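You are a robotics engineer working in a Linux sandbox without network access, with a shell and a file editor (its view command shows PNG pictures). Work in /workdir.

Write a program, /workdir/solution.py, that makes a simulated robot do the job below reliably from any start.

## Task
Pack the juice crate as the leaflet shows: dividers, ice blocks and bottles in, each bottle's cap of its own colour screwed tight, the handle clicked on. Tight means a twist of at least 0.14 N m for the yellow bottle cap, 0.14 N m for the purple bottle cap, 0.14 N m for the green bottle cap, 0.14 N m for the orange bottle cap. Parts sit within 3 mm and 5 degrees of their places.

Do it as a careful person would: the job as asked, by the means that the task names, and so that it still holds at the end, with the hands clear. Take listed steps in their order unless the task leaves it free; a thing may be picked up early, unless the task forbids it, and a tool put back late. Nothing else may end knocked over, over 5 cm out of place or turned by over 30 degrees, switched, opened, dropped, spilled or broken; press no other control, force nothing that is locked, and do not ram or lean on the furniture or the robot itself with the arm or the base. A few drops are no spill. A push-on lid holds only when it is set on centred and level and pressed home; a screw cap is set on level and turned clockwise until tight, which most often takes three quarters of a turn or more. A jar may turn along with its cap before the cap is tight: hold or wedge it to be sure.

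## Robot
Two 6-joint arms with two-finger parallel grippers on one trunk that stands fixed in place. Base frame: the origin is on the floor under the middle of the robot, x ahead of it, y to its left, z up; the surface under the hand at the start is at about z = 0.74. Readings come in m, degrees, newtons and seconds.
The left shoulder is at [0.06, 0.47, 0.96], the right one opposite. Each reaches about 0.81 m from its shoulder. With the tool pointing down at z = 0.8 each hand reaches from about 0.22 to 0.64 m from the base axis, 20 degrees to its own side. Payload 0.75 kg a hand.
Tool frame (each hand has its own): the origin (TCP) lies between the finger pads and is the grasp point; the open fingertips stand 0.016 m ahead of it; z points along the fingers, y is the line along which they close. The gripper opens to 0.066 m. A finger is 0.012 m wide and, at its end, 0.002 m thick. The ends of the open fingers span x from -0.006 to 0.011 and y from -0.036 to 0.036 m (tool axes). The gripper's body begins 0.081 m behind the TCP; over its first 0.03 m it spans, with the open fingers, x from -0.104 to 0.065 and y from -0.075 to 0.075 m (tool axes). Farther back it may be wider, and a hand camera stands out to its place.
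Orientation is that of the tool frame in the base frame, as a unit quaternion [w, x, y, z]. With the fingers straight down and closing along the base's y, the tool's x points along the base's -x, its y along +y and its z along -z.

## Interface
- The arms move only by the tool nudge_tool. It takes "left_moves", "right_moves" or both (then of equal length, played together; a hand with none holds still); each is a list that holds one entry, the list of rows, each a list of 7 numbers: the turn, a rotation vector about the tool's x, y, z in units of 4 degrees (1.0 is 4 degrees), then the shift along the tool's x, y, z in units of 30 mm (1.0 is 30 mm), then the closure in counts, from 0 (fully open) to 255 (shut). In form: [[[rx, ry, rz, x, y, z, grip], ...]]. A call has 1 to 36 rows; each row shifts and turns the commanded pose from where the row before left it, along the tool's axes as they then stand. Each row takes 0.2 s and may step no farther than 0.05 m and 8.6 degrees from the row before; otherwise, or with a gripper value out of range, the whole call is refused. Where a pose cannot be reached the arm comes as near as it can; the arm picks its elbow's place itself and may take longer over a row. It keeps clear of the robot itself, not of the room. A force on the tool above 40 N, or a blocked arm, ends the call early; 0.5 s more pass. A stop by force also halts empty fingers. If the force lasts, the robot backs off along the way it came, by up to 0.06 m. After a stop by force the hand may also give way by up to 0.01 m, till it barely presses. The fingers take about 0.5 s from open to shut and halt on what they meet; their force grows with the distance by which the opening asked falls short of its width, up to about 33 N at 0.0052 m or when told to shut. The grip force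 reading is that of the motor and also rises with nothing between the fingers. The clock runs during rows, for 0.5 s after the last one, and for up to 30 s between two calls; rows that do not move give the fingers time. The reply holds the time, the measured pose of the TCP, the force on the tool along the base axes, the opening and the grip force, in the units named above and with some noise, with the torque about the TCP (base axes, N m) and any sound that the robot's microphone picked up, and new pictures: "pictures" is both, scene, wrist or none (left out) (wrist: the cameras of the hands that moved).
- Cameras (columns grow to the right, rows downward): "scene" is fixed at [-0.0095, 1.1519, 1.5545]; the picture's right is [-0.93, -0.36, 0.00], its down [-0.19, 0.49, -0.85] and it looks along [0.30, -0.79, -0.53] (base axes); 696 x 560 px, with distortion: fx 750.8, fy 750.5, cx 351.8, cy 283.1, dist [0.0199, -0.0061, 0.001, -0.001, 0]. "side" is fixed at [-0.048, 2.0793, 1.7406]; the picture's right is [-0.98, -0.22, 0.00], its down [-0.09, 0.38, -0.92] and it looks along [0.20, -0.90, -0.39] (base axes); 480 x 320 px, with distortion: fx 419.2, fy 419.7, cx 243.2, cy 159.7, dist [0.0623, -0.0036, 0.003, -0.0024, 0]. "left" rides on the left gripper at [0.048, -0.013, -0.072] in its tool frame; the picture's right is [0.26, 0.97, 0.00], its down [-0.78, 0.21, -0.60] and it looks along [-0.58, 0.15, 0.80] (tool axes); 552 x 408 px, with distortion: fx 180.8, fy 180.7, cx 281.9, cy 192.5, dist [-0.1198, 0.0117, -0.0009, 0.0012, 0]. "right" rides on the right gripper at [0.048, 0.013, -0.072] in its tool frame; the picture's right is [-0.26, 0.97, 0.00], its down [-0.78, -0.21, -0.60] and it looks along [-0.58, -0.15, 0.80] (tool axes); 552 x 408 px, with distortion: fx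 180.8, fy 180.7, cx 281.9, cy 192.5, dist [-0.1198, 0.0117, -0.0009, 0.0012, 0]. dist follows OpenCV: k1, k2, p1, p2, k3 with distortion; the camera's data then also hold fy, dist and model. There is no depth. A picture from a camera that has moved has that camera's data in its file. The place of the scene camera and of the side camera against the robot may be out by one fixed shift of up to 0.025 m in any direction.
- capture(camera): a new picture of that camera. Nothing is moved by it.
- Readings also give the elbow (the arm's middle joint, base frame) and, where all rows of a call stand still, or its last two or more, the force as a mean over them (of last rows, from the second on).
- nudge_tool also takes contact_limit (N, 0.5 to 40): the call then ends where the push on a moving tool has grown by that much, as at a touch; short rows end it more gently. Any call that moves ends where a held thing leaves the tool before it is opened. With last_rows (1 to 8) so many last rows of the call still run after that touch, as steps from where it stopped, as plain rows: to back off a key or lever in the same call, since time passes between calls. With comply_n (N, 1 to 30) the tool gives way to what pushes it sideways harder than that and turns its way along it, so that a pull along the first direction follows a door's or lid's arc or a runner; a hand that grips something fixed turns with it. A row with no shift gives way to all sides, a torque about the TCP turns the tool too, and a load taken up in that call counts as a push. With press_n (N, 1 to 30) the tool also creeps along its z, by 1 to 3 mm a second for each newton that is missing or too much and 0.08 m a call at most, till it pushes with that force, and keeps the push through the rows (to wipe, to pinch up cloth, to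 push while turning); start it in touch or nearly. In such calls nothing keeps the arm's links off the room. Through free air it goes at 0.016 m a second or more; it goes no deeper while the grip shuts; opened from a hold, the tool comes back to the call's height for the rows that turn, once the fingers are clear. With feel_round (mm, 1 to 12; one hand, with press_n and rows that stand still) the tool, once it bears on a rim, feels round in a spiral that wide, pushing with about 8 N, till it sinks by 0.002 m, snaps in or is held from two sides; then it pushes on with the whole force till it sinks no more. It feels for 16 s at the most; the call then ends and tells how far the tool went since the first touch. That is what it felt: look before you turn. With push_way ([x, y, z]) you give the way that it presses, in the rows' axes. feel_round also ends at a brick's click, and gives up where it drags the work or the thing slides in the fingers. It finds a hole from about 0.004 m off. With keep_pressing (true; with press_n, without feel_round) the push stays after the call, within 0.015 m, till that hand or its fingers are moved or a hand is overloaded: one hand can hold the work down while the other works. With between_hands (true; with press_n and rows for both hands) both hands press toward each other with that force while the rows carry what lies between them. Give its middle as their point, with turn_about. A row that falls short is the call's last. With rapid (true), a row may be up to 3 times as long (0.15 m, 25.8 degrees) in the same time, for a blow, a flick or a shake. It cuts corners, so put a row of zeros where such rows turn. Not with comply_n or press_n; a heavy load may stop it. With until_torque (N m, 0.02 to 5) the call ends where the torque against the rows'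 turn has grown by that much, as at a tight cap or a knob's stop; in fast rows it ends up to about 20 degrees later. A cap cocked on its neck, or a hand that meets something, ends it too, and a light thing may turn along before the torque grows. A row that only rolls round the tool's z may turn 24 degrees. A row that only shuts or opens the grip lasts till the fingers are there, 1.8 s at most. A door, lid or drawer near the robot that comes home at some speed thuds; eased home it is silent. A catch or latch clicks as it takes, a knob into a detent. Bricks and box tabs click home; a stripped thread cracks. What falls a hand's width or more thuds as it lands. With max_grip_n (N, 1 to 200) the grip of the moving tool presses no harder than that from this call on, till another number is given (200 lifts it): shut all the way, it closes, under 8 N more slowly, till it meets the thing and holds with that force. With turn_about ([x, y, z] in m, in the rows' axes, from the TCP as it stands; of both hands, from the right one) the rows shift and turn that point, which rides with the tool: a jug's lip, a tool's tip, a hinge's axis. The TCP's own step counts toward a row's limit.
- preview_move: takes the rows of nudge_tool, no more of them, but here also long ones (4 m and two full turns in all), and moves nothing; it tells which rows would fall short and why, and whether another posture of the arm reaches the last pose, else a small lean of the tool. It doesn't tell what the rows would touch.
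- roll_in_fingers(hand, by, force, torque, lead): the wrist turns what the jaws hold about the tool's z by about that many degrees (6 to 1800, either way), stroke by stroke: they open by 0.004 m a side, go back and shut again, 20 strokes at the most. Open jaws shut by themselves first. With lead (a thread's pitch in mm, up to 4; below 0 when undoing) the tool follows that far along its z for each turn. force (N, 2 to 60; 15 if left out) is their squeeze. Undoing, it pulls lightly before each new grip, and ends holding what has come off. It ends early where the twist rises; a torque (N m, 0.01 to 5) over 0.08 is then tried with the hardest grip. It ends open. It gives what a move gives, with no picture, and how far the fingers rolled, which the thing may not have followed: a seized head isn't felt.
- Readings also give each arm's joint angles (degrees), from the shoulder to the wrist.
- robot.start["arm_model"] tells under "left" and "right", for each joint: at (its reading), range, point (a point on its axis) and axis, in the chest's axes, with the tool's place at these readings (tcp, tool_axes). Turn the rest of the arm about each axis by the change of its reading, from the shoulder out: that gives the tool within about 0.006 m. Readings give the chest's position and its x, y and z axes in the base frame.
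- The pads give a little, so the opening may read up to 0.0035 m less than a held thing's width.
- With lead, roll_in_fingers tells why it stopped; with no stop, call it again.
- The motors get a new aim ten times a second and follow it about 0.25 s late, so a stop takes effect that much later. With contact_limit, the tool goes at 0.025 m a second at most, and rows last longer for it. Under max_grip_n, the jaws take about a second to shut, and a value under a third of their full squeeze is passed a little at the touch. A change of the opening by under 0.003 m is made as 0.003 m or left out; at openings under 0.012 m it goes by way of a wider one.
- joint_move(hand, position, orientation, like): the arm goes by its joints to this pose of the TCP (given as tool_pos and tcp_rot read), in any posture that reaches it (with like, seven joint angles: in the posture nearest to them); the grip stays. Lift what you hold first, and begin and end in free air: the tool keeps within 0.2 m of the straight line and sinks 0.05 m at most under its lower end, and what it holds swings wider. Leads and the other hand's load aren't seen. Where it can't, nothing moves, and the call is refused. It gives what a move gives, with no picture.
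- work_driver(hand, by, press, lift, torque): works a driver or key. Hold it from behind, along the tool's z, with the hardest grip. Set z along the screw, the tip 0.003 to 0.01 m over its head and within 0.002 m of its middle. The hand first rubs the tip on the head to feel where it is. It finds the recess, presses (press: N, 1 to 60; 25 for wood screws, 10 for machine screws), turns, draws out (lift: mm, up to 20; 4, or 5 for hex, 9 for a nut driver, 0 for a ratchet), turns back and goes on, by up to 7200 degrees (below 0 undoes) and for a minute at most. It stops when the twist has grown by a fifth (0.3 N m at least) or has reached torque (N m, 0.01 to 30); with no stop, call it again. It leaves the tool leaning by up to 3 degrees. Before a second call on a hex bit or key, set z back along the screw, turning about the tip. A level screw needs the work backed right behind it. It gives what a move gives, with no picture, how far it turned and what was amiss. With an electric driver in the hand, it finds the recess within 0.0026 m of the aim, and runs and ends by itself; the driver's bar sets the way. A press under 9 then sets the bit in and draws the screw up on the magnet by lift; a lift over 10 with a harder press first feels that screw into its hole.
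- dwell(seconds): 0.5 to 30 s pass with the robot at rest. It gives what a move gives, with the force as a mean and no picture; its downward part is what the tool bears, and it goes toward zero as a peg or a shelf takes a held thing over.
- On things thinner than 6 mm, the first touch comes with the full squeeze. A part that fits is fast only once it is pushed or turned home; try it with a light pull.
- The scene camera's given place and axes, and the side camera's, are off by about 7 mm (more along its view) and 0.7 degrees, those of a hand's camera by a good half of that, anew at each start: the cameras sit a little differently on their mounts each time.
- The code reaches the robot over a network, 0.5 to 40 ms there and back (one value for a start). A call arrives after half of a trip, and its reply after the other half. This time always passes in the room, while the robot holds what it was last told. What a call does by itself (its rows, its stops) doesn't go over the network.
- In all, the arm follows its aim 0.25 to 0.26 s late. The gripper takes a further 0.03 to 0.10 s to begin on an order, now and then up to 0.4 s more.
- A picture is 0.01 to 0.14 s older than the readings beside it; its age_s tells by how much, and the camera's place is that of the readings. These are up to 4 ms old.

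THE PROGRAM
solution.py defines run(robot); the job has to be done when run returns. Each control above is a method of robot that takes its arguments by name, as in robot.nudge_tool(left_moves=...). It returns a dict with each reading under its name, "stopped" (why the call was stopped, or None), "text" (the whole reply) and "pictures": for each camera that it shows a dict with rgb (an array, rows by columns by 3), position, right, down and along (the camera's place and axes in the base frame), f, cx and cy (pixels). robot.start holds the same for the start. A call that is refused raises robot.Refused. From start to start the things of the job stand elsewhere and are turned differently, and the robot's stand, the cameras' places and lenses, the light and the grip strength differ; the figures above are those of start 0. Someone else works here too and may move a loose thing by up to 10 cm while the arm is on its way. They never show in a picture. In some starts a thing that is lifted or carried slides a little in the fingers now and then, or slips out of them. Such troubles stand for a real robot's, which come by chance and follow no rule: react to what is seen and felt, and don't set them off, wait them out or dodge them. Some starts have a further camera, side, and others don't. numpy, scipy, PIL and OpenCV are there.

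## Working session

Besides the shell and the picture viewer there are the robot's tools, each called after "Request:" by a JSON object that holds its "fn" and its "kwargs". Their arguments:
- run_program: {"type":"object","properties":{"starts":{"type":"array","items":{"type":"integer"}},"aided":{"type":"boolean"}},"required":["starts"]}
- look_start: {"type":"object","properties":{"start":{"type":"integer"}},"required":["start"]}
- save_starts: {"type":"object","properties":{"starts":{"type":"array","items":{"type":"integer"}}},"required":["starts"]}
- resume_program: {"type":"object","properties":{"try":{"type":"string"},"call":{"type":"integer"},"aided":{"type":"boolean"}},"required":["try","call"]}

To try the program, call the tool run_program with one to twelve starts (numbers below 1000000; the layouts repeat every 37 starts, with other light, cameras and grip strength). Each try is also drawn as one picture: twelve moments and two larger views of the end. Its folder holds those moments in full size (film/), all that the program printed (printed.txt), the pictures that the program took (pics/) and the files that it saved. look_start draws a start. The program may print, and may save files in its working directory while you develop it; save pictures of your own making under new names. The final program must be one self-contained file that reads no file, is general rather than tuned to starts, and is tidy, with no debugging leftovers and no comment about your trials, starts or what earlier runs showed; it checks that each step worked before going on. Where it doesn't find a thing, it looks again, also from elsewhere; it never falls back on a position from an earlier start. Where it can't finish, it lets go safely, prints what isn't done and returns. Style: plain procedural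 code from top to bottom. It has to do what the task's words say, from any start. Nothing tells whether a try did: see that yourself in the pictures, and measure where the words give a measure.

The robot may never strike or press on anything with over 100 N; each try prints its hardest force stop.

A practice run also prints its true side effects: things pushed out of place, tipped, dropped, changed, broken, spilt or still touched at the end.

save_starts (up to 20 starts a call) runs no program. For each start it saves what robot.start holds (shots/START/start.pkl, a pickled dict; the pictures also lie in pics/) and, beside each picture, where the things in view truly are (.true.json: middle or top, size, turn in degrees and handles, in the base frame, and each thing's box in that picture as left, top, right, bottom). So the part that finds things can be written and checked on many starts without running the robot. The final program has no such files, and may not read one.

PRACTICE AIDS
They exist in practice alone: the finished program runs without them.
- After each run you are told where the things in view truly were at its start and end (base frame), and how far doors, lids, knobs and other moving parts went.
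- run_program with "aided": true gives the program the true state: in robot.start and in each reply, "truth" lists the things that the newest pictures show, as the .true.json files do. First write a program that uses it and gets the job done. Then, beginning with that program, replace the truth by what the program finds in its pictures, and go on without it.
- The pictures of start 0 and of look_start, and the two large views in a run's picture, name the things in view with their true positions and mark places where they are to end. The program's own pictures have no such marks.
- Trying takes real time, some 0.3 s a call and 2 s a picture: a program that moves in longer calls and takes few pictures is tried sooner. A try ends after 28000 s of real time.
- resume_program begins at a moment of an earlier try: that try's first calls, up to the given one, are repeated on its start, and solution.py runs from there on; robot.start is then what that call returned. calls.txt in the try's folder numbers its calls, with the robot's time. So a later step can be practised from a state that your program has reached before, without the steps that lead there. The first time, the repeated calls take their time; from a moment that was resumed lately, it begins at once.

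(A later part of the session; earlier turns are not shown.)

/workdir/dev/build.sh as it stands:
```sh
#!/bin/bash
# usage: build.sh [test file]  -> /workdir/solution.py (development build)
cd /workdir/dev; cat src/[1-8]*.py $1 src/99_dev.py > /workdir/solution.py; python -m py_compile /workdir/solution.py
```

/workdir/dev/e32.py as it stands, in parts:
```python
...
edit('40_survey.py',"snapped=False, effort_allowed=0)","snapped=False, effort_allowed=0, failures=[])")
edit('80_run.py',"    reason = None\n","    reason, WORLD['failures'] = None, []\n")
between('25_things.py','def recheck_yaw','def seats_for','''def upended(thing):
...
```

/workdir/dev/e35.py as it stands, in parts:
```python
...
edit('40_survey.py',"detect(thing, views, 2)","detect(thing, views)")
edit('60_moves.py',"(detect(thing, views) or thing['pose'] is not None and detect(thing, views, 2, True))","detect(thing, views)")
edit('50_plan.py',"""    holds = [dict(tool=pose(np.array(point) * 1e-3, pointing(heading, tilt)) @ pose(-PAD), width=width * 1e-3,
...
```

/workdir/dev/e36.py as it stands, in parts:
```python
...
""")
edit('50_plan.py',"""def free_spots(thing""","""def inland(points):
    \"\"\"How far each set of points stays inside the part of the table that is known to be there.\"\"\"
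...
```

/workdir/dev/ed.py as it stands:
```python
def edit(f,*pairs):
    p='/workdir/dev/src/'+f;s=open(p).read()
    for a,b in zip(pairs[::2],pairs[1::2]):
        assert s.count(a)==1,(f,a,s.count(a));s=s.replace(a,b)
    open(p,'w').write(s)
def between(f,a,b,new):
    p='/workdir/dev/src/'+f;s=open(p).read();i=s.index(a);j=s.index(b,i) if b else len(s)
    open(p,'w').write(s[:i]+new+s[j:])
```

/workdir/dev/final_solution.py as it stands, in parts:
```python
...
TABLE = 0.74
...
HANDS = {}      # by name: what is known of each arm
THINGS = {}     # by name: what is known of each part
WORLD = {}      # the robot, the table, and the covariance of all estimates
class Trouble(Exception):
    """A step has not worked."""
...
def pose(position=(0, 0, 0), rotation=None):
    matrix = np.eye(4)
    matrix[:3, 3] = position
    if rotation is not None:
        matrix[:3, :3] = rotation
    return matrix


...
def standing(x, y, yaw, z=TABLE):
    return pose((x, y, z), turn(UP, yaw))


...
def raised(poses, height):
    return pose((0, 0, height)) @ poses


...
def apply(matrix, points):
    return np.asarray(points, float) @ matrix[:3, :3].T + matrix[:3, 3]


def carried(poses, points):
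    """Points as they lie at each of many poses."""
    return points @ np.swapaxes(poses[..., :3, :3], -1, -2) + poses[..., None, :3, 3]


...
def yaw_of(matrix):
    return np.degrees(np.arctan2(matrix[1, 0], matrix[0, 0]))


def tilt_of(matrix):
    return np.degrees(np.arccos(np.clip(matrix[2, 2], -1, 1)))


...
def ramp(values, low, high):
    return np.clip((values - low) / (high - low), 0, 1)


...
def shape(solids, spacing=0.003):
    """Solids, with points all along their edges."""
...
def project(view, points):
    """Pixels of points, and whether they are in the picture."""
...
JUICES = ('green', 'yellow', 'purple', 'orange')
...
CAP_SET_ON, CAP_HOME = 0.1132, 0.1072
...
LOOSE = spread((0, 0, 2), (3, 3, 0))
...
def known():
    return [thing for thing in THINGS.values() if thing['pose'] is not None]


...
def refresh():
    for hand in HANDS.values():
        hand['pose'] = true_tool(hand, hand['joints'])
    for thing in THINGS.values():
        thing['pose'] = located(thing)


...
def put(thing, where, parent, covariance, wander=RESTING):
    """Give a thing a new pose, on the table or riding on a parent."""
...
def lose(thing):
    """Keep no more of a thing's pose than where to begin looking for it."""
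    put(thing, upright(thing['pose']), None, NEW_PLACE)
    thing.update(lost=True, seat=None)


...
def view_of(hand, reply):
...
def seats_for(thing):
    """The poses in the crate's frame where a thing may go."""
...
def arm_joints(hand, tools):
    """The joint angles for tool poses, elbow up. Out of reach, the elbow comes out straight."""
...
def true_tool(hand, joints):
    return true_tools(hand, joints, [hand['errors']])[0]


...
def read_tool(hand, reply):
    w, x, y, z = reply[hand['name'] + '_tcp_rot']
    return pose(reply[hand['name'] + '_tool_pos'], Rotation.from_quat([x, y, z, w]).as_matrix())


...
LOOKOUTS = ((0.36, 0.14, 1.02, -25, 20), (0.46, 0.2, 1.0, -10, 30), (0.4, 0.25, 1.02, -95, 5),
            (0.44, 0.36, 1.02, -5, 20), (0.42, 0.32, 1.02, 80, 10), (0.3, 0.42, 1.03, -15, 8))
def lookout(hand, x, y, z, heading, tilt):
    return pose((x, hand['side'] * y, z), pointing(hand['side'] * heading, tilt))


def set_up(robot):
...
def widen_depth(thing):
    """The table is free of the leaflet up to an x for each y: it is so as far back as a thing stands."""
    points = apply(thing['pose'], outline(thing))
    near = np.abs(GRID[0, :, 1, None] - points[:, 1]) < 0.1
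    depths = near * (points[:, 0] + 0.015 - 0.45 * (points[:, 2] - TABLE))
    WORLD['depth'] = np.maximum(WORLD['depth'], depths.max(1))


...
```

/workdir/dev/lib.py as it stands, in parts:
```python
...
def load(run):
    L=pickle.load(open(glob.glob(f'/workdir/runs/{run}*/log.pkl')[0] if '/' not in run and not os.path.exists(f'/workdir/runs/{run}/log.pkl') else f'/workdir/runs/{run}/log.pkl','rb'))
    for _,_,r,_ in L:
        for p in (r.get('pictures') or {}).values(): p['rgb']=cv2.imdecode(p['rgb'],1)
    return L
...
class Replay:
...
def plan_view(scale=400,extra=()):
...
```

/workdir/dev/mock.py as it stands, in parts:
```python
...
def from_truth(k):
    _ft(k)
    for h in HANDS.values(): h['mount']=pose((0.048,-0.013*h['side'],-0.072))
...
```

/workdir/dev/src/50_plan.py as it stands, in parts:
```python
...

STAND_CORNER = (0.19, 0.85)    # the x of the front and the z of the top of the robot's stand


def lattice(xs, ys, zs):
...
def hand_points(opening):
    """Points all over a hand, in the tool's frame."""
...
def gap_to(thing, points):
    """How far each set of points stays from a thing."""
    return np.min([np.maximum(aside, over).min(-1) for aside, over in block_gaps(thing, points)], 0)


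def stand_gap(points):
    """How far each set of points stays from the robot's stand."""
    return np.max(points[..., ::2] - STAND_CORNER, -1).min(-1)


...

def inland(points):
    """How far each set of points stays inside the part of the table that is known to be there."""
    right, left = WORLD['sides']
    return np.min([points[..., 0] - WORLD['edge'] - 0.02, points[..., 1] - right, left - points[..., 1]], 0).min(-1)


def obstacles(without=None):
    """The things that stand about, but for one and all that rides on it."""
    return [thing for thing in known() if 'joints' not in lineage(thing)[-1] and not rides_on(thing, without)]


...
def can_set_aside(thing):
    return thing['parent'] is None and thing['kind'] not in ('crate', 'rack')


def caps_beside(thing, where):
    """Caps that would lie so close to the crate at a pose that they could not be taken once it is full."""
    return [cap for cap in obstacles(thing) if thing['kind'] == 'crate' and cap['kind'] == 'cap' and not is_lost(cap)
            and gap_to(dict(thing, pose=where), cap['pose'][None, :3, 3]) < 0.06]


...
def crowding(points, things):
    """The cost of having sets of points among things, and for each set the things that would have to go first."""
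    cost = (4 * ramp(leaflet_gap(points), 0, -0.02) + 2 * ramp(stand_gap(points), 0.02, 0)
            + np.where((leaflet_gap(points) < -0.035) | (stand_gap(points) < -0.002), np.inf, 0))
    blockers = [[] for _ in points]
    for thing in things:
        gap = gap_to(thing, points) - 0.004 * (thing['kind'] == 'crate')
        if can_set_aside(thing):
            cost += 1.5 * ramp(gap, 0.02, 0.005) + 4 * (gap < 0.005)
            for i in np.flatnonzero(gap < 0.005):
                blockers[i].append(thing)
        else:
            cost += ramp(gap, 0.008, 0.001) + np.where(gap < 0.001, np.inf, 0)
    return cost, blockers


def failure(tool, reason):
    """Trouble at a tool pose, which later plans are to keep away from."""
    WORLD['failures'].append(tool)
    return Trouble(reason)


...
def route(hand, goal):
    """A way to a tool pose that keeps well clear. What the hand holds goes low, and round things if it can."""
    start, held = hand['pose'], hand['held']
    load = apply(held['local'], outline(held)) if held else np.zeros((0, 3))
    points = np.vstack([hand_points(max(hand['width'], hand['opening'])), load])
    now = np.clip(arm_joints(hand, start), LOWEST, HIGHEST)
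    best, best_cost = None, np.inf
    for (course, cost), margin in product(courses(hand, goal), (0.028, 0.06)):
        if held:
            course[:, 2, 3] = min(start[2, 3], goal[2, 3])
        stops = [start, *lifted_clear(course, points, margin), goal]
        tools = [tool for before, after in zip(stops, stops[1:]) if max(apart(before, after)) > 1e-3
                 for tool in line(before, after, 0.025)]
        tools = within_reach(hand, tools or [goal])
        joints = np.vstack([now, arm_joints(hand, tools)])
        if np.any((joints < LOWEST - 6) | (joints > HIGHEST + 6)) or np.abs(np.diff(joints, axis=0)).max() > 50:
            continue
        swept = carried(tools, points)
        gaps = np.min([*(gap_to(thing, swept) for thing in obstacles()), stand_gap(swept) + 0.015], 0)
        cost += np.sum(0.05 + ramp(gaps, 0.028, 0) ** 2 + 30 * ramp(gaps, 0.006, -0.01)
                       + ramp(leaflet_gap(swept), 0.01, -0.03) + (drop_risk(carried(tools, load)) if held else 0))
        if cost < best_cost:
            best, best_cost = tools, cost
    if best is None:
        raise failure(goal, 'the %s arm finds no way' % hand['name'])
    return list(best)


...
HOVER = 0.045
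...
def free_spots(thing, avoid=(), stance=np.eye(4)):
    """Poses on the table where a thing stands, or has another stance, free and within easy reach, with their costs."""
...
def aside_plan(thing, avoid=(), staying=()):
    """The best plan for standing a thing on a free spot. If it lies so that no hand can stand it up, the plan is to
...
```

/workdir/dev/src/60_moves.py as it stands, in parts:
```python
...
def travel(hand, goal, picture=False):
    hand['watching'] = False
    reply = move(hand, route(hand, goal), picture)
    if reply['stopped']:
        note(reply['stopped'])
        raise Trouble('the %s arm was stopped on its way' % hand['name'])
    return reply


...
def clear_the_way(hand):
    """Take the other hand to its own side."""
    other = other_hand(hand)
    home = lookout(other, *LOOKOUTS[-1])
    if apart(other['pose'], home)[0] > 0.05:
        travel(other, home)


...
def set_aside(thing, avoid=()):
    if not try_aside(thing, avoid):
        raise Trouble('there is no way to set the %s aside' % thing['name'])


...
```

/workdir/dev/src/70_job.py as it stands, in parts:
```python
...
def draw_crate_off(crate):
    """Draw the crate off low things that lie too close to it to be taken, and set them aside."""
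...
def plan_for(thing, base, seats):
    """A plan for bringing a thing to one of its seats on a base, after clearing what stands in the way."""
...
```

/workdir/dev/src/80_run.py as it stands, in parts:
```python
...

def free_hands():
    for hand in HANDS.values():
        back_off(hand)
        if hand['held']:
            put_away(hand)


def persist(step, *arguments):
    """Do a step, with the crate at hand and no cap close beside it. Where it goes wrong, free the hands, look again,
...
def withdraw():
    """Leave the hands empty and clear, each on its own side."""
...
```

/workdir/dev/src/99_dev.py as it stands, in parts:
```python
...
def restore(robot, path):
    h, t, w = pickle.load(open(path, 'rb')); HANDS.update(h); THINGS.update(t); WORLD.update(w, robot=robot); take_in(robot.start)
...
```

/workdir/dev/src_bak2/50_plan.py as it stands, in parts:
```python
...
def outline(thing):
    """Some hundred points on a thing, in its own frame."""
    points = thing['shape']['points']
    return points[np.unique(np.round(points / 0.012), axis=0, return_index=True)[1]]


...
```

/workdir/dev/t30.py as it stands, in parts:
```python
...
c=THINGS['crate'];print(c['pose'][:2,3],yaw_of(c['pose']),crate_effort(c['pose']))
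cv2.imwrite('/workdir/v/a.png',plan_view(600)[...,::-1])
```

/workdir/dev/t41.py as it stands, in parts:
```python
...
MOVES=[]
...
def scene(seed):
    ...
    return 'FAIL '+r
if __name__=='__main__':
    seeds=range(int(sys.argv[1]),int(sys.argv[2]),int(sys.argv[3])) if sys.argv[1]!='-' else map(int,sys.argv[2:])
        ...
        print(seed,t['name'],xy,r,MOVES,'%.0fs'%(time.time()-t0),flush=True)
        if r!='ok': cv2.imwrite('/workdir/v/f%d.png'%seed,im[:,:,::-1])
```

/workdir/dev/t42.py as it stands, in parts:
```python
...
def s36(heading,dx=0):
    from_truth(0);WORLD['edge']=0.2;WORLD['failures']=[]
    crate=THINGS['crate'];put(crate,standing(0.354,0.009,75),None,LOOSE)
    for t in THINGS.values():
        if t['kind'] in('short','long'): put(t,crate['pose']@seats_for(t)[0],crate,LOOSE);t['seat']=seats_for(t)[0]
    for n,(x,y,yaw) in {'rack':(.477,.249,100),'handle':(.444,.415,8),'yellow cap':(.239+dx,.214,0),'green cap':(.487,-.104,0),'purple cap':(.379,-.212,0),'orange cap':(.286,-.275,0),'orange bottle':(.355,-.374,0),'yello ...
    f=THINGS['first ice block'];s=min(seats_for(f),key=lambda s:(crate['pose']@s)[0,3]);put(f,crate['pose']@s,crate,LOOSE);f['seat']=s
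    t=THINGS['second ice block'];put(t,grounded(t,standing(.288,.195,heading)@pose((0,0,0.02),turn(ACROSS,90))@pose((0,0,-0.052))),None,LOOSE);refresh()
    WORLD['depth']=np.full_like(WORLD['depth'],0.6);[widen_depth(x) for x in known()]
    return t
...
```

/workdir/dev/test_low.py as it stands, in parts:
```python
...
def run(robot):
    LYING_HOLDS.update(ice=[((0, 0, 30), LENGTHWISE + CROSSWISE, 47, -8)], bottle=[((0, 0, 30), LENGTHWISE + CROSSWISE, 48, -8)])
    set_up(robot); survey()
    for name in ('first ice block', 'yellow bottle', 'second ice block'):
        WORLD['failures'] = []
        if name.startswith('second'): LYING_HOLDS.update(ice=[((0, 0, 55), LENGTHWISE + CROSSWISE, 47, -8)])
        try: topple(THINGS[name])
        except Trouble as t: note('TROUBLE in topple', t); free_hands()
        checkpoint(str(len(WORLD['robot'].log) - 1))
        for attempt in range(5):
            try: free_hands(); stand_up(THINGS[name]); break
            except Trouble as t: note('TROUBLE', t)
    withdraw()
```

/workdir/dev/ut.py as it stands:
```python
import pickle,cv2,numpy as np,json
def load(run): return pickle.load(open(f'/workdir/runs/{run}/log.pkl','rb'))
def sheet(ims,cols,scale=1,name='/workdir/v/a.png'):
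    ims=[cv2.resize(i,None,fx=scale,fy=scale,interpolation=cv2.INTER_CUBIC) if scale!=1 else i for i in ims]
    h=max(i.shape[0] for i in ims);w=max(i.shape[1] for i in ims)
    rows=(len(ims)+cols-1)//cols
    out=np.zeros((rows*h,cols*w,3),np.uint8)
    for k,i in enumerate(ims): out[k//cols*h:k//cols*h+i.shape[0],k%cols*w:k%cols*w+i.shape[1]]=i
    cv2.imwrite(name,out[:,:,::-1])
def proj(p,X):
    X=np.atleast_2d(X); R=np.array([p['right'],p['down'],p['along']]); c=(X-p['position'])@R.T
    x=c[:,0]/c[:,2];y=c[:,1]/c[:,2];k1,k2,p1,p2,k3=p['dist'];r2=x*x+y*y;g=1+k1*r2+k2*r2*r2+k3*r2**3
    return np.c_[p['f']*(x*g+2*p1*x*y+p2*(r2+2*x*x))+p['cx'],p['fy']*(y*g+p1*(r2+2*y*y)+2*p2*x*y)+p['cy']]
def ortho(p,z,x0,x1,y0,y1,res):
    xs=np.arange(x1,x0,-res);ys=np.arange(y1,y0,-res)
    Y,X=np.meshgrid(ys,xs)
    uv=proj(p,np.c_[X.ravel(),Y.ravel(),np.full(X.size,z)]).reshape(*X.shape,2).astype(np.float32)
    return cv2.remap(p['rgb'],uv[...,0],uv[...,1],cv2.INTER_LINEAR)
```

View /workdir/runs/039_start141/film.png

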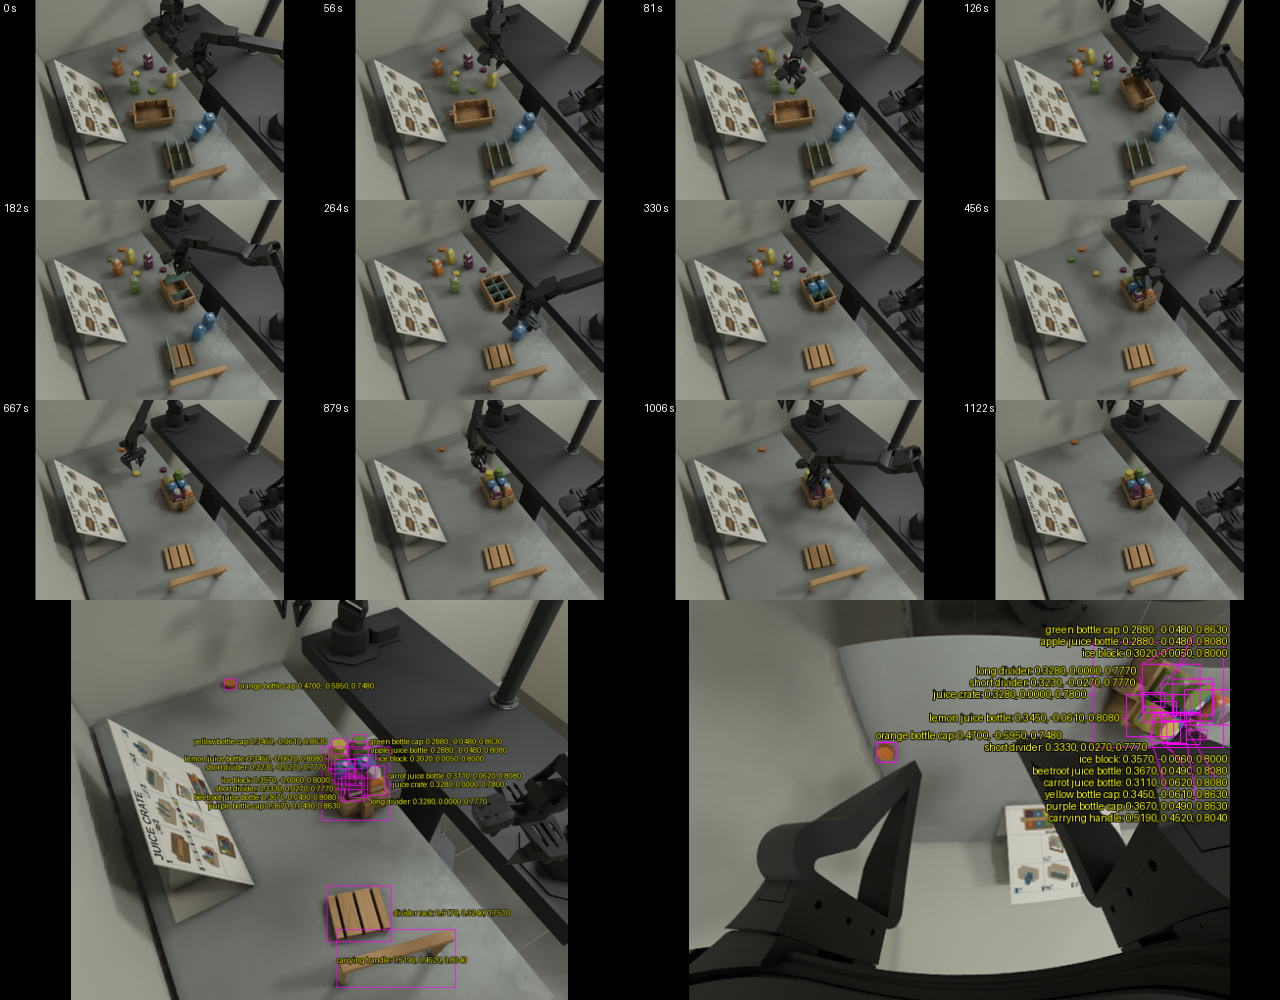

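```bash
cd /workdir/dev; cat > t44.py <<'EOF'
from lib import *
L=pickle.load(open('/workdir/runs/039_start141/log.pkl','rb'))
for i in list(range(396,427)):
    n,kw,r,_=L[i];st=L[i+1][3];P=st['hands']['right']['pose'];pts=apply(P,hand_points(r['right_width']));k=pts[:,1].argmin()
    print(i,P[:3,3]*1e3,'z',P[:3,2],'x',P[:3,0],'ymin %.0f'%(pts[k,1]*1e3),hand_points(r['right_width'])[k]*1e3,'F',r['right_force'],(r['stopped'] or '')[28:75])
EOF
python t44.py | cut -c1-215; cat src/40_survey.py | sed -n 1,97p
```

```text
396 [ 422.77 -320.68 1021.54] z [ 0.03 -0.16 -0.99] x [-0.17  0.97 -0.16] ymin -420 [-110.  -34.  -85.] F [-3.6, -1.5, -1.5] 
397 [ 470.33 -584.34  808.17] z [-0.06 -0.33 -0.94] x [ 0.17  0.93 -0.34] ymin -664 [-110.   34.  -85.] F [-3.0, 6.2, 4.0] 
398 [ 476.23 -585.85  783.69] z [-0.04 -0.34 -0.94] x [ 0.16  0.93 -0.34] ymin -664 [-110.   34.  -85.] F [-4.7, 13.1, 7.1] 
399 [ 474.93 -585.72  783.48] z [-0.05 -0.34 -0.94] x [ 0.16  0.93 -0.34] ymin -664 [-110.   34.  -85.] F [-1.3, 16.2, 4.8] 
400 [ 472.13 -585.29  783.89] z [-0.05 -0.34 -0.94] x [ 0.14  0.93 -0.34] ymin -664 [-110.   34.  -85.] F [0.6, 19.2, 3.3] 
401 [ 472.91 -584.91  782.28] z [-0.05 -0.34 -0.94] x [ 0.14  0.93 -0.34] ymin -663 [-110.   34.  -85.] F [0.7, 0.0, -0.9] ): the arm was blocked (hand on something outsi
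402 [ 471.93 -584.63  826.66] z [-0.05 -0.34 -0.94] x [ 0.13  0.93 -0.34] ymin -663 [-110.   34.  -85.] F [-0.3, -0.6, -1.3] 
403 [ 469.95 -570.08  803.47] z [ 0.19  0.28 -0.94] x [-0.57 -0.75 -0.34] ymin -693 [  42.  -42. -240.] F [-5.3, 4.9, 0.2] 
404 [ 476.59 -572.02  799.97] z [ 0.2   0.26 -0.94] x [-0.54 -0.77 -0.33] ymin -692 [  42.  -42. -240.] F [0.2, -1.4, -1.1] ): the arm was blocked; the commanded pose is n
405 [ 475.23 -570.31  800.6 ] z [ 0.2   0.28 -0.94] x [-0.56 -0.75 -0.34] ymin -693 [  42.  -42. -240.] F [2.2, 0.9, 0.2] 
406 [ 475.42 -570.11  799.79] z [ 0.2   0.27 -0.94] x [-0.55 -0.76 -0.34] ymin -692 [  42.  -42. -240.] F [1.2, -0.4, -0.6] ): the arm was blocked (hand on something outsi
407 [ 477.28 -570.96  772.88] z [ 0.21  0.27 -0.94] x [-0.55 -0.76 -0.35] ymin -693 [  42.  -42. -240.] F [-0.7, 3.2, 2.1] 
408 [ 477.24 -570.94  766.83] z [ 0.21  0.27 -0.94] x [-0.55 -0.76 -0.34] ymin -693 [  42.  -42. -240.] F [-0.6, -0.2, -0.4] ): the arm was blocked (forearm on something ou
409 [ 478.07 -570.29  811.54] z [ 0.22  0.27 -0.94] x [-0.55 -0.76 -0.35] ymin -693 [  42.  -42. -240.] F [-0.1, 0.4, -2.9] 
410 [ 473.43 -587.42  806.56] z [ 0.13 -0.11 -0.98] x [-0.81  0.55 -0.17] ymin -667 [-110.  -34.  -85.] F [-1.1, 6.2, 1.4] 
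411 [ 475.4  -583.97  786.2 ] z [ 0.14 -0.11 -0.98] x [-0.78  0.59 -0.18] ymin -667 [-110.  -34.  -85.] F [-1.5, 13.2, 8.3] 
412 [ 474.07 -585.46  785.78] z [ 0.14 -0.12 -0.98] x [-0.79  0.59 -0.18] ymin -668 [-110.  -34.  -85.] F [-4.5, 18.6, 7.6] 
413 [ 473.79 -584.14  785.69] z [ 0.13 -0.11 -0.98] x [-0.79  0.59 -0.17] ymin -667 [-110.  -34.  -85.] F [0.3, -0.2, -0.6] ): the arm was blocked (hand on something outsi
414 [ 474.98 -585.27  774.61] z [ 0.14 -0.12 -0.98] x [-0.79  0.59 -0.18] ymin -668 [-110.  -34.  -85.] F [-2.4, 1.6, 7.3] ): the force on the tool changed by as much as 
415 [ 473.11 -584.51  817.57] z [ 0.13 -0.12 -0.98] x [-0.79  0.59 -0.17] ymin -667 [-110.  -34.  -85.] F [-0.7, 0.3, -1.7] 
416 [ 474.11 -569.93  807.12] z [ 0.1   0.27 -0.96] x [-0.36 -0.89 -0.29] ymin -688 [  42.  -42. -240.] F [0.1, 0.2, -0.4] d): the arm was blocked (hand on something outs
417 [ 472.37 -569.54  850.62] z [ 0.11  0.27 -0.96] x [-0.36 -0.89 -0.29] ymin -687 [  42.  -42. -240.] F [-0.5, 1.0, -1.1] 
418 [ 475.58 -566.25  845.41] z [ 0.07  0.29 -0.95] x [-0.23 -0.93 -0.3 ] ymin -685 [  42.  -42. -240.] F [2.8, -1.4, -0.8] ): the arm was blocked; the commanded pose is n
419 [ 473.65 -565.65  892.81] z [ 0.07  0.29 -0.95] x [-0.23 -0.93 -0.3 ] ymin -684 [  42.  -42. -240.] F [1.2, -1.9, -0.8] 
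420 [ 474.76 -564.34  880.63] z [ 0.05  0.3  -0.95] x [-0.12 -0.95 -0.3 ] ymin -681 [  42.  -42. -240.] F [2.9, -1.2, -0.8] ): the arm was blocked; the commanded pose is n
421 [ 475.04 -564.06  929.21] z [ 0.06  0.3  -0.95] x [-0.13 -0.94 -0.3 ] ymin -681 [  42.  -42. -240.] F [0.8, 0.2, -1.6] 
422 [ 476.88 -563.    899.31] z [ 0.01  0.3  -0.95] x [ 0.02 -0.95 -0.3 ] ymin -677 [  42.   42. -240.] F [0.3, -0.5, -0.6] ): the arm was blocked; the commanded pose is n
423 [ 476.21 -562.63  948.06] z [ 0.02  0.3  -0.95] x [ 0.01 -0.95 -0.3 ] ymin -675 [  42.   42. -240.] F [1.1, -0.2, -2.1] 
424 [ 477.06 -561.88  926.34] z [-0.    0.31 -0.95] x [ 0.08 -0.95 -0.31] ymin -679 [  42.   42. -240.] F [-0.8, 0.0, -1.2] ): the arm was blocked; the commanded pose is n
425 [ 477.16 -561.98  926.54] z [-0.    0.31 -0.95] x [ 0.08 -0.95 -0.31] ymin -679 [  42.   42. -240.] F [-0.5, -1.0, -1.3] 
426 [ 298.88 -420.05 1036.56] z [ 0.15  0.03 -0.99] x [-0.95 -0.25 -0.16] ymin -506 [ 34. -78. -67.] F [1.1, 0.4, 0.1] 

# ---------------------------------------------------------------- the survey

# Places of the left hand (x, y, z, heading, tilt) that show its half of the table; the right hand mirrors them.
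LOOKOUTS = ((0.36, 0.14, 1.02, -25, 20), (0.46, 0.2, 1.0, -10, 30), (0.4, 0.25, 1.02, -95, 5),
            (0.44, 0.36, 1.02, -5, 20), (0.42, 0.32, 1.02, 80, 10), (0.3, 0.42, 1.03, -15, 8))


def lookout(hand, x, y, z, heading, tilt):
    return pose((x, hand['side'] * y, z), pointing(hand['side'] * heading, tilt))


def set_up(robot):
    start = robot.start
    HANDS.clear()
    THINGS.clear()
    WORLD.update(robot=robot, covariance=block_diag(ARM_SPREAD, ARM_SPREAD), depth=np.full(GRID.shape[1], 0.61),
                 snapped=False, effort_allowed=0, failures=[])
    for i, (name, side) in enumerate((('left', 1), ('right', -1))):
        size = len(ARM_SPREAD)
        hand = HANDS[name] = dict(
            name=name, side=side, shoulder=np.add(start['chest position'], start['arm_model'][name]['point'][1]),
            errors=np.zeros(size), slopes=np.zeros((6, size)), columns=slice(i * size, (i + 1) * size),
            lead=np.zeros(6), load=0, opening=OPENING, parent=None, held=None, watching=False)
        hand['joints'] = arm_joints(hand, read_tool(hand, start))
    add_parts()
    take_in(start)


def calibrate_camera(hand, replies):
    hand['tint'] = np.median([find_tint(reply['pictures'][hand['name']]) for reply in replies], 0)
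    mounts = sorted((find_mount(hand, reply) for reply in replies), key=lambda found: -found[1])
    best = mounts[0][0]
    hand['mount'] = best @ twisted(np.median([twist_of(inverse(best) @ mount) for mount, _ in mounts[:3]], 0))


def find_edge(views):
    """The x of the table's front edge: the innermost long, straight change of shade before the parts."""
    xs, ys = np.arange(0.12, 0.36, 0.002), np.arange(-0.45, 0.45, 0.005)
    plan = np.stack(np.meshgrid(xs, ys, [TABLE], indexing='ij'), -1)[:, :, 0]
    steps = []
    for view in views:
        pixels, shown = in_sight(view, plan.reshape(-1, 3))
        shade = np.log(sample(view['hsv'][2], pixels.reshape(*plan.shape[:2], 2)) + 10)
        shade[~shown.reshape(shade.shape)] = np.nan
        steps.append(np.minimum(np.abs(shade[4:] - shade[:-4]), 0.25))
    steps = np.concatenate(steps, 1)
    strength = np.nansum(steps, 1) / (np.isfinite(steps).sum(1) + 20)
    xs = xs[2:-2]
    strength[xs > min([thing['pose'][0, 3] for thing in known()], default=1) - 0.015] = 0
    peaks = (strength > 0.6 * strength.max()) & (strength >= np.roll(strength, 1)) & (strength >= np.roll(strength, -1))
    return xs[peaks].max()


def widen_depth(thing):
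    """The table is free of the leaflet up to an x for each y: it is so as far back as a thing stands."""
    points = apply(thing['pose'], outline(thing))
    near = np.abs(GRID[0, :, 1, None] - points[:, 1]) < 0.1
    depths = near * (points[:, 0] + 0.015 - 0.45 * (points[:, 2] - TABLE))
    WORLD['depth'] = np.maximum(WORLD['depth'], depths.max(1))


def loose_parts():
    return [thing for thing in THINGS.values() if thing['parent'] is None]


def survey():
    """Look over the table with both hands, calibrate them, and find all the parts."""
    views, votes = [], dict.fromkeys(THINGS, 0)
    for hand in HANDS.values():
        replies = [follow(hand, line(hand['pose'], lookout(hand, *place)), True, 1) for place in LOOKOUTS]
        calibrate_camera(hand, [WORLD['robot'].start] + replies[:3])
        for reply in replies:
            hand['joints'], last = arm_joints(hand, read_tool(hand, reply)), hand['joints']
            drift(hand, last)
            view = view_of(hand, reply)
            views.append(view)
            measure(view)
            wanted = [thing for thing in loose_parts() if thing['pose'] is None and thing['kind'] != 'cap']
            if sum(detect(thing, [view]) for thing in wanted):
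                measure(view)
            for thing in known():
                votes[thing['name']] += int(seen(thing)) - int(missed(thing))
    for view in views:
        view['camera'] = true_tool(view['hand'], view['joints']) @ view['hand']['mount']
    doubtful = [thing for thing in loose_parts() if votes[thing['name']] < 2]
    for thing in doubtful:
        thing['local'] = None
    refresh()
    for thing in doubtful:
        if detect(thing, views):
            put(thing, thing['pose'], None, LOOSE)
    ys = [y for thing in known() for y in apply(thing['pose'], outline(thing))[:, 1]]
    WORLD.update(edge=find_edge(views), sides=(min(ys + [-0.4]), max(ys + [0.4])))
    for thing in known():
        widen_depth(thing)
```

```bash
cd /workdir/dev; cat > t45.py <<'EOF'
from lib import *
xs,ys=np.arange(0.62,0.2,-0.004),np.arange(1.0,-1.0,-0.004)
plan=np.stack(np.meshgrid(xs,ys,[TABLE],indexing='ij'),-1)[:,:,0];rows=[]
for d in sorted(glob.glob('/workdir/runs/039_*'))+sorted(glob.glob('/workdir/runs/035_*'))[:8]:
    L=pickle.load(open(d+'/log.pkl','rb'))[:16]
    for _,_,r,_ in L:
        for p in (r.get('pictures') or {}).values(): p['rgb']=cv2.imdecode(p['rgb'],1)
    im=np.zeros((*plan.shape[:2],3),np.uint8)
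    for i,name,sel in ((6,'left',plan[...,1]>0.3),(12,'right',plan[...,1]<-0.3)):
        L2=list(L);L2[i+1]=L[14];st=L[14][3]
        set_up(Replay(L));h=HANDS[name];h.update(st['hands'][name]);r=L[i][2];h['joints']=arm_joints(h,read_tool(h,r));h['pose']=true_tool(h,h['joints']);h['width']=.066
        v=view_of(h,r);px,ok=project(v,plan.reshape(-1,3))[:2];px=px.reshape(*plan.shape[:2],2).astype(np.float32)
        w=cv2.remap(np.clip(v['rgb']*1.2,0,255).astype(np.uint8),px[...,0],px[...,1],cv2.INTER_LINEAR);im[sel]=w[sel]
    im=np.ascontiguousarray(np.hstack([im[:,:140],im[:,-140:]]))
    for y in (0.6,0.7,0.8):
        for c in (int((1-y)/0.004),279-int((1-y)/0.004)): im[:12,c]=(255,0,0);im[-12:,c]=(255,0,0)
    cv2.putText(im,d.split('start')[1],(120,14),0,0.45,(0,255,255),1);rows.append(im)
while len(rows)%3: rows.append(rows[0]*0)
cv2.imwrite('/workdir/v/a.png',cv2.resize(np.vstack([np.hstack(rows[i:i+3]) for i in range(0,len(rows),3)])[:,:,::-1],None,fx=1.4,fy=1.4))
EOF
python t45.py
```

```text
(no output)
```

View /workdir/v/a.png

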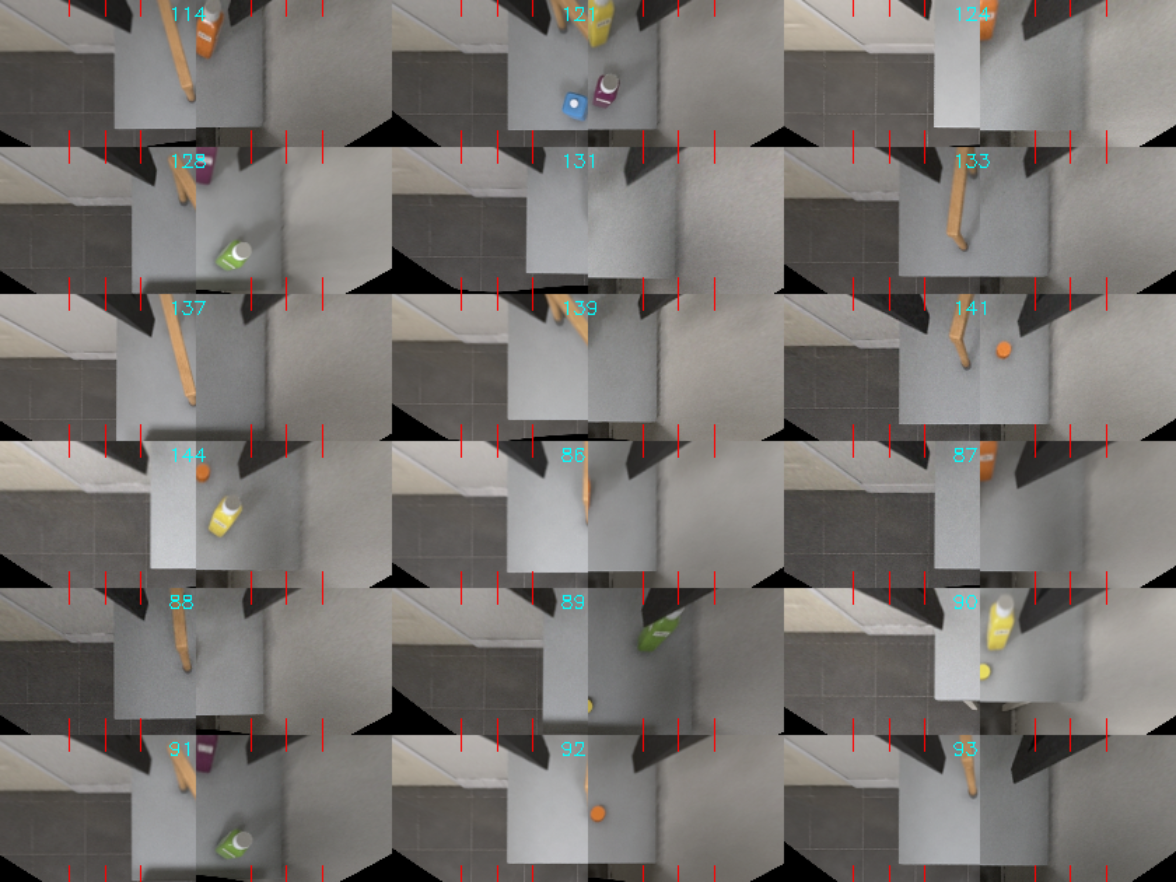

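```bash
cd /workdir/dev; grep -n "^GRID" -B1 -A1 src/*.py; cat test_resume.py; ls ../runs/039_start141/state_* | tail -3; python - <<'EOF'
from ed import *
edit('50_plan.py',
'''STAND_CORNER = (0.19, 0.85)    # the x of the front and the z of the top of the robot's stand
''','''STAND_CORNER = (0.19, 0.85)    # the x of the front and the z of the top of the robot's stand
TABLE_END = 0.6                # farther than this to either side, a wall may stand
''',
'''def inland(points):''','''def wall_risk(points):
    """The cost of having each set of points out at an end of the table."""
    return 100 * np.maximum(np.abs(points[..., 1]).max(-1) - TABLE_END, 0)


def inland(points):''',
'''2 * ramp(stand_gap(points), 0.02, 0)
''','''2 * ramp(stand_gap(points), 0.02, 0) + wall_risk(points)
''',
'''30 * ramp(gaps, 0.006, -0.01)
''','''30 * ramp(gaps, 0.006, -0.01) + wall_risk(swept) / 4
''')
edit('60_moves.py','''        raise Trouble('the %s arm was stopped on its way' % hand['name'])''','''        raise failure(goal, 'the %s arm was stopped on its way' % hand['name'])''')
edit('80_run.py','''                free_hands()
''','''                free_hands()
            for hand in HANDS.values() if attempt > 2 else ():
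                clear_the_way(hand)
''')
EOF
```

```text
src/25_things.py-286-CELL = 0.005
src/25_things.py:287:GRID = np.stack(np.meshgrid(np.arange(0.12, 0.82, CELL), np.arange(-0.8, 0.75, CELL), indexing='ij'), -1)
src/25_things.py-288-

_set_up = set_up
def set_up(robot):
    row = [[[0, 0, 0, 0, 0, 0, 0]]]
    r = robot.nudge_tool(left_moves=row, right_moves=row, pictures='wrist')
    robot.start = dict(r, arm_model={'left': {'point': [[0.06, 0.47, -0.048], [0.06, 0.47, 0.0], [0.06, 0.47, 0.0], [0.1513, 0.3523, 0.2671], [0.2734, 0.1949, 0.2839], [0.3345, 0.1161, 0.2923], [0.3335, 0.1174, 0.1876]]}, 'right': {'point': [[0.06, -0.47, -0.0481], [0.06, -0.47, 0.0], [0.06, -0.47, 0.0], [0.1541, -0.3846, 0.2782], [0.3018, -0.2506, 0.2626], [0.3756, -0.1836, 0.2548], [0.3742, -0.1846, 0.15]]}}); robot.start['chest position'] = [0.0, 0.0, 0.9601]
    _set_up(robot)
../runs/039_start141/state_392.pkl
../runs/039_start141/state_61.pkl
../runs/039_start141/state_74.pkl
```

```bash
cd /workdir/dev; cat > test_wall.py <<'EOF'

def run(robot):
    restore(robot, '/workdir/runs/039_start141/state_392.pkl')
    lose(THINGS['orange cap'])
    persist(close_bottle, 'orange')
    withdraw()
EOF
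./build.sh test_wall.py
cat > t46.py <<'EOF'
from t41 import *
# plans for things pushed out toward the wall: how far out does the hand get?
for name in ('orange cap','orange bottle','first ice block'):
  for x in (0.28,0.45,0.62):
    for y in (-0.5,-0.56,-0.61):
        t=scene(3);put(t,standing(0.55,0.0,0),None,LOOSE)
        for o in list(known()):
            if can_set_aside(o) and o['name']!=name: put(o,standing(0.6,0.4,0),None,LOOSE)
        t=THINGS[name];put(t,standing(x,y,20),None,LOOSE);refresh();widen_depth(t);p=aside_plan(t)
        if not p: print(name,x,y,None);continue
        T=t['pose']@p['hold']['tool'];h=p['hand'];h['pose']=lookout(h,*LOOKOUTS[-1]);h['width']=h['opening']=.06
        R=np.array(route(h,raised(T,HOVER)))
        print(name,x,y,'cost %.1f tilt %.0f ymin %.0f route %.0f'%(p['cost'],180-tilt_of(T),apply(T,hand_points(.06))[:,1].min()*1e3,carried(R,hand_points(.06))[...,1].min()*1e3))
EOF
python t46.py
```

```text
orange cap 0.28 -0.5 cost 1.6 tilt 0 ymin -583 route -583
orange cap 0.28 -0.56 cost 5.3 tilt 0 ymin -627 route -627
orange cap 0.28 -0.61 cost 10.0 tilt 45 ymin -629 route -629
orange cap 0.45 -0.5 cost 0.3 tilt 0 ymin -584 route -584
orange cap 0.45 -0.56 cost 3.2 tilt 0 ymin -627 route -627
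orange cap 0.45 -0.61 cost 7.5 tilt 45 ymin -626 route -626
orange cap 0.62 -0.5 cost 0.7 tilt 10 ymin -590 route -590
orange cap 0.62 -0.56 cost 3.1 tilt 38 ymin -601 route -601
orange cap 0.62 -0.61 cost 7.6 tilt 45 ymin -634 route -634
orange bottle 0.28 -0.5 cost 0.5 tilt 0 ymin -583 route -583
orange bottle 0.28 -0.56 cost 3.4 tilt 0 ymin -627 route -627
orange bottle 0.28 -0.61 cost 7.6 tilt 45 ymin -629 route -629
orange bottle 0.45 -0.5 cost 0.3 tilt 0 ymin -584 route -584
orange bottle 0.45 -0.56 cost 2.7 tilt 38 ymin -594 route -594
orange bottle 0.45 -0.61 cost 6.5 tilt 45 ymin -626 route -626
orange bottle 0.62 -0.5 cost 0.6 tilt 10 ymin -582 route -582
orange bottle 0.62 -0.56 cost 2.7 tilt 38 ymin -601 route -601
orange bottle 0.62 -0.61 cost 6.5 tilt 45 ymin -626 route -626
first ice block 0.28 -0.5 cost 0.6 tilt 0 ymin -584 route -584
first ice block 0.28 -0.56 cost 4.1 tilt 0 ymin -631 route -631
first ice block 0.28 -0.61 cost 9.5 tilt 0 ymin -681 route -681
first ice block 0.45 -0.5 cost 0.3 tilt 0 ymin -584 route -584
first ice block 0.45 -0.56 cost 3.0 tilt 38 ymin -601 route -601
first ice block 0.45 -0.61 cost 7.8 tilt 45 ymin -634 route -634
first ice block 0.62 -0.5 cost 0.6 tilt 10 ymin -588 route -588
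first ice block 0.62 -0.56 cost 2.8 tilt 38 ymin -601 route -601
first ice block 0.62 -0.61 cost 7.2 tilt 45 ymin -634 route -634
```

Request:
{"fn": "resume_program", "kwargs": {"try": "039_start141", "call": 394, "aided": true}}

```text
start 141: the program ran to its end; ended at 1245 s after 61 calls; force stops 0; side effects: none; picture: runs/040_start141/film.png
truly, at the start (base frame, m): juice crate middle [0.521, 0.07, 0.78], turned -21.0 degrees; short divider middle [0.48, 0.335, 0.775], turned -107.0 degrees; short divider middle [0.52, 0.323, 0.775], turned -107.0 degrees; long divider middle [0.56, 0.31, 0.775], turned -107.0 degrees; ice block middle [0.305, 0.254, 0.792], turned 72.0 degrees; ice block middle [0.383, 0.281, 0.792], turned -169.0 degrees; lemon juice bottle middle [0.324, -0.065, 0.8], turned 117.0 degrees; beetroot juice bottle middle [0.372, -0.268, 0.8], turned -81.0 degrees; apple juice bottle middle [0.526, -0.131, 0.8], turned -107.0 degrees; carrot juice bottle middle [0.559, -0.311, 0.8], turned -65.0 degrees; yellow bottle cap middle [0.466, -0.246, 0.748], turned -87.0 degrees; purple bottle cap middle [0.305, -0.194, 0.748], turned 52.0 degrees; green bottle cap middle [0.442, -0.077, 0.748], turned -112.0 degrees; orange bottle cap middle [0.455, -0.499, 0.748], turned -41.0 degrees; carrying handle middle [0.519, 0.452, 0.804], turned -14.0 degrees; divider rack middle [0.52, 0.323, 0.751], turned -107.0 degrees
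truly, at the end (base frame, m): juice crate middle [0.328, -0.001, 0.78], turned 75.0 degrees; short divider middle [0.335, 0.026, 0.777], turned -15.0 degrees; short divider middle [0.321, -0.028, 0.777], turned 166.0 degrees; long divider middle [0.329, -0.001, 0.777], turned 75.0 degrees; ice block middle [0.356, -0.009, 0.8], turned 76.0 degrees; ice block middle [0.302, 0.006, 0.8], turned 166.0 degrees; lemon juice bottle middle [0.341, -0.062, 0.808], turned 165.0 degrees; beetroot juice bottle middle [0.369, 0.046, 0.808], turned -14.0 degrees; apple juice bottle middle [0.285, -0.046, 0.808], turned -104.0 degrees; carrot juice bottle middle [0.314, 0.061, 0.808], turned -16.0 degrees; yellow bottle cap middle [0.341, -0.062, 0.863], turned 0.0 degrees; purple bottle cap middle [0.369, 0.046, 0.863], turned -24.0 degrees; green bottle cap middle [0.285, -0.046, 0.863], turned 163.0 degrees; orange bottle cap middle [0.314, 0.061, 0.863], turned 42.0 degrees; carrying handle middle [0.519, 0.452, 0.804], turned -14.0 degrees; divider rack middle [0.517, 0.324, 0.751], turned -107.0 degrees
calls 63 wall 156
```

```bash
cd /workdir/dev; python - <<'EOF'
from ed import *
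edit('50_plan.py','''    return 100 * np.maximum(np.abs(points[..., 1]).max(-1) - TABLE_END, 0)
''','''    return (np.maximum(np.abs(points[..., 1]).max(-1) - TABLE_END, 0) / 0.02) ** 2
''')
EOF
cat > t47.py <<'EOF'
from t41 import *
def moved(seed):
    rng=np.random.default_rng(seed);k=seed%32;from_truth(k);WORLD['edge']=min(WORLD['edge'],0.215);WORLD['failures']=[]
    crate=THINGS['crate'];put(crate,standing(0.345,0.008,75+rng.uniform(-12,8)),None,LOOSE);refresh()
    for t in list(known()):
        if can_set_aside(t) and gap_to(crate,apply(t['pose'],outline(t)))<(0.06 if t['kind']=='cap' else 0.012):
            s,c=free_spots(t);put(t,s[int(np.argmin(c))],None,LOOSE);refresh()
    order=[t for t in THINGS.values() if t['kind'] in('short','long','ice','bottle')]+[THINGS[c+' cap'] for c in JUICES]+[THINGS['handle']]
    n=rng.integers(3,len(order))
    for t in order[:n]:
        if t['kind']=='cap': put(t,THINGS[t['name'].replace('cap','bottle')]['pose']@pose((0,0,CAP_HOME)),THINGS[t['name'].replace('cap','bottle')],LOOSE)
        else: s=seats_for(t)[0];put(t,crate['pose']@s,crate,LOOSE);t['seat']=s
        refresh()
    t=order[n];P0=t['pose']
    for _ in range(200):
        a=rng.uniform(0,6.28);P=standing(*(P0[:2,3]+rng.uniform(.08,.1)*np.array([np.cos(a),np.sin(a)])),yaw_of(P0));body=apply(P,outline(t))
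        if min(gap_to(o,body*(1,1,0)) for o in obstacles(t))>0.008 and body[:,0].min()>WORLD['edge']+0.01 and body[:,1].min()>-0.63 and body[:,1].max()<0.6: break
    put(t,P,None,LOOSE);refresh();widen_depth(t);return t
def attempt2(t):
    MOVES.clear();crate=THINGS['crate'];base=THINGS[t['name'].replace('cap','bottle')] if t['kind']=='cap' else crate
    for n in range(2):
        try:
            if n: draw_crate_off(crate)
            for cap in caps_beside(crate,crate['pose']): set_aside(cap)
            plan_for(t,base,[standing(0,0,yaw,CAP_SET_ON) for yaw in range(0,360,30)] if t['kind']=='cap' else seats_for(t));return 'ok'
        except Trouble as e: r=str(e)
    return 'FAIL '+r
if __name__=='__main__':
    seeds=range(int(sys.argv[1]),int(sys.argv[2]),int(sys.argv[3])) if sys.argv[1]!='-' else map(int,sys.argv[2:])
    for seed in seeds:
        t=moved(seed);im=plan_view();xy=t['pose'][:2,3].copy();t0=time.time();r=attempt2(t)
        print(seed,t['name'],xy,r,MOVES,'%.0fs'%(time.time()-t0),flush=True)
        if r!='ok': cv2.imwrite('/workdir/v/f%d.png'%seed,im[:,:,::-1])
EOF
rm -f ../v/f*.png; export OMP_NUM_THREADS=1 OPENBLAS_NUM_THREADS=1; (timeout 560 python t47.py 0 600 2 > /tmp/a0.txt 2>&1 & timeout 560 python t47.py 1 600 2 > /tmp/a1.txt 2>&1; wait); cat /tmp/a0.txt /tmp/a1.txt | wc -l; grep -hv " ok " /tmp/a0.txt /tmp/a1.txt | cut -c1-200; grep -h slide /tmp/a0.txt /tmp/a1.txt | wc -l
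```

```text
600
60 purple bottle [0.72 0.  ] FAIL there is no way to set the purple bottle aside [] 1s
240 purple bottle [0.69 0.03] FAIL there is no way to set the purple bottle aside [] 1s
476 purple bottle [ 0.71 -0.04] FAIL there is no way to set the purple bottle aside [] 1s
556 green bottle [ 0.78 -0.23] FAIL there is no way to set the green bottle aside [] 1s
23 purple bottle [0.67 0.02] FAIL there is no way to set the purple bottle aside [] 1s
43 purple bottle [0.72 0.02] FAIL there is no way to set the purple bottle aside [] 1s
271 yellow cap [ 0.22 -0.48] FAIL there is no way to set the yellow cap aside [] 0s
295 purple bottle [ 0.83 -0.32] FAIL there is no way to set the purple bottle aside [] 1s
435 purple cap [0.68 0.03] FAIL there is no way to set the purple cap aside [] 0s
455 purple bottle [ 0.83 -0.27] FAIL there is no way to set the purple bottle aside [] 1s
461 yellow cap [0.65 0.04] FAIL there is no way to set the yellow cap aside [] 0s
0
```

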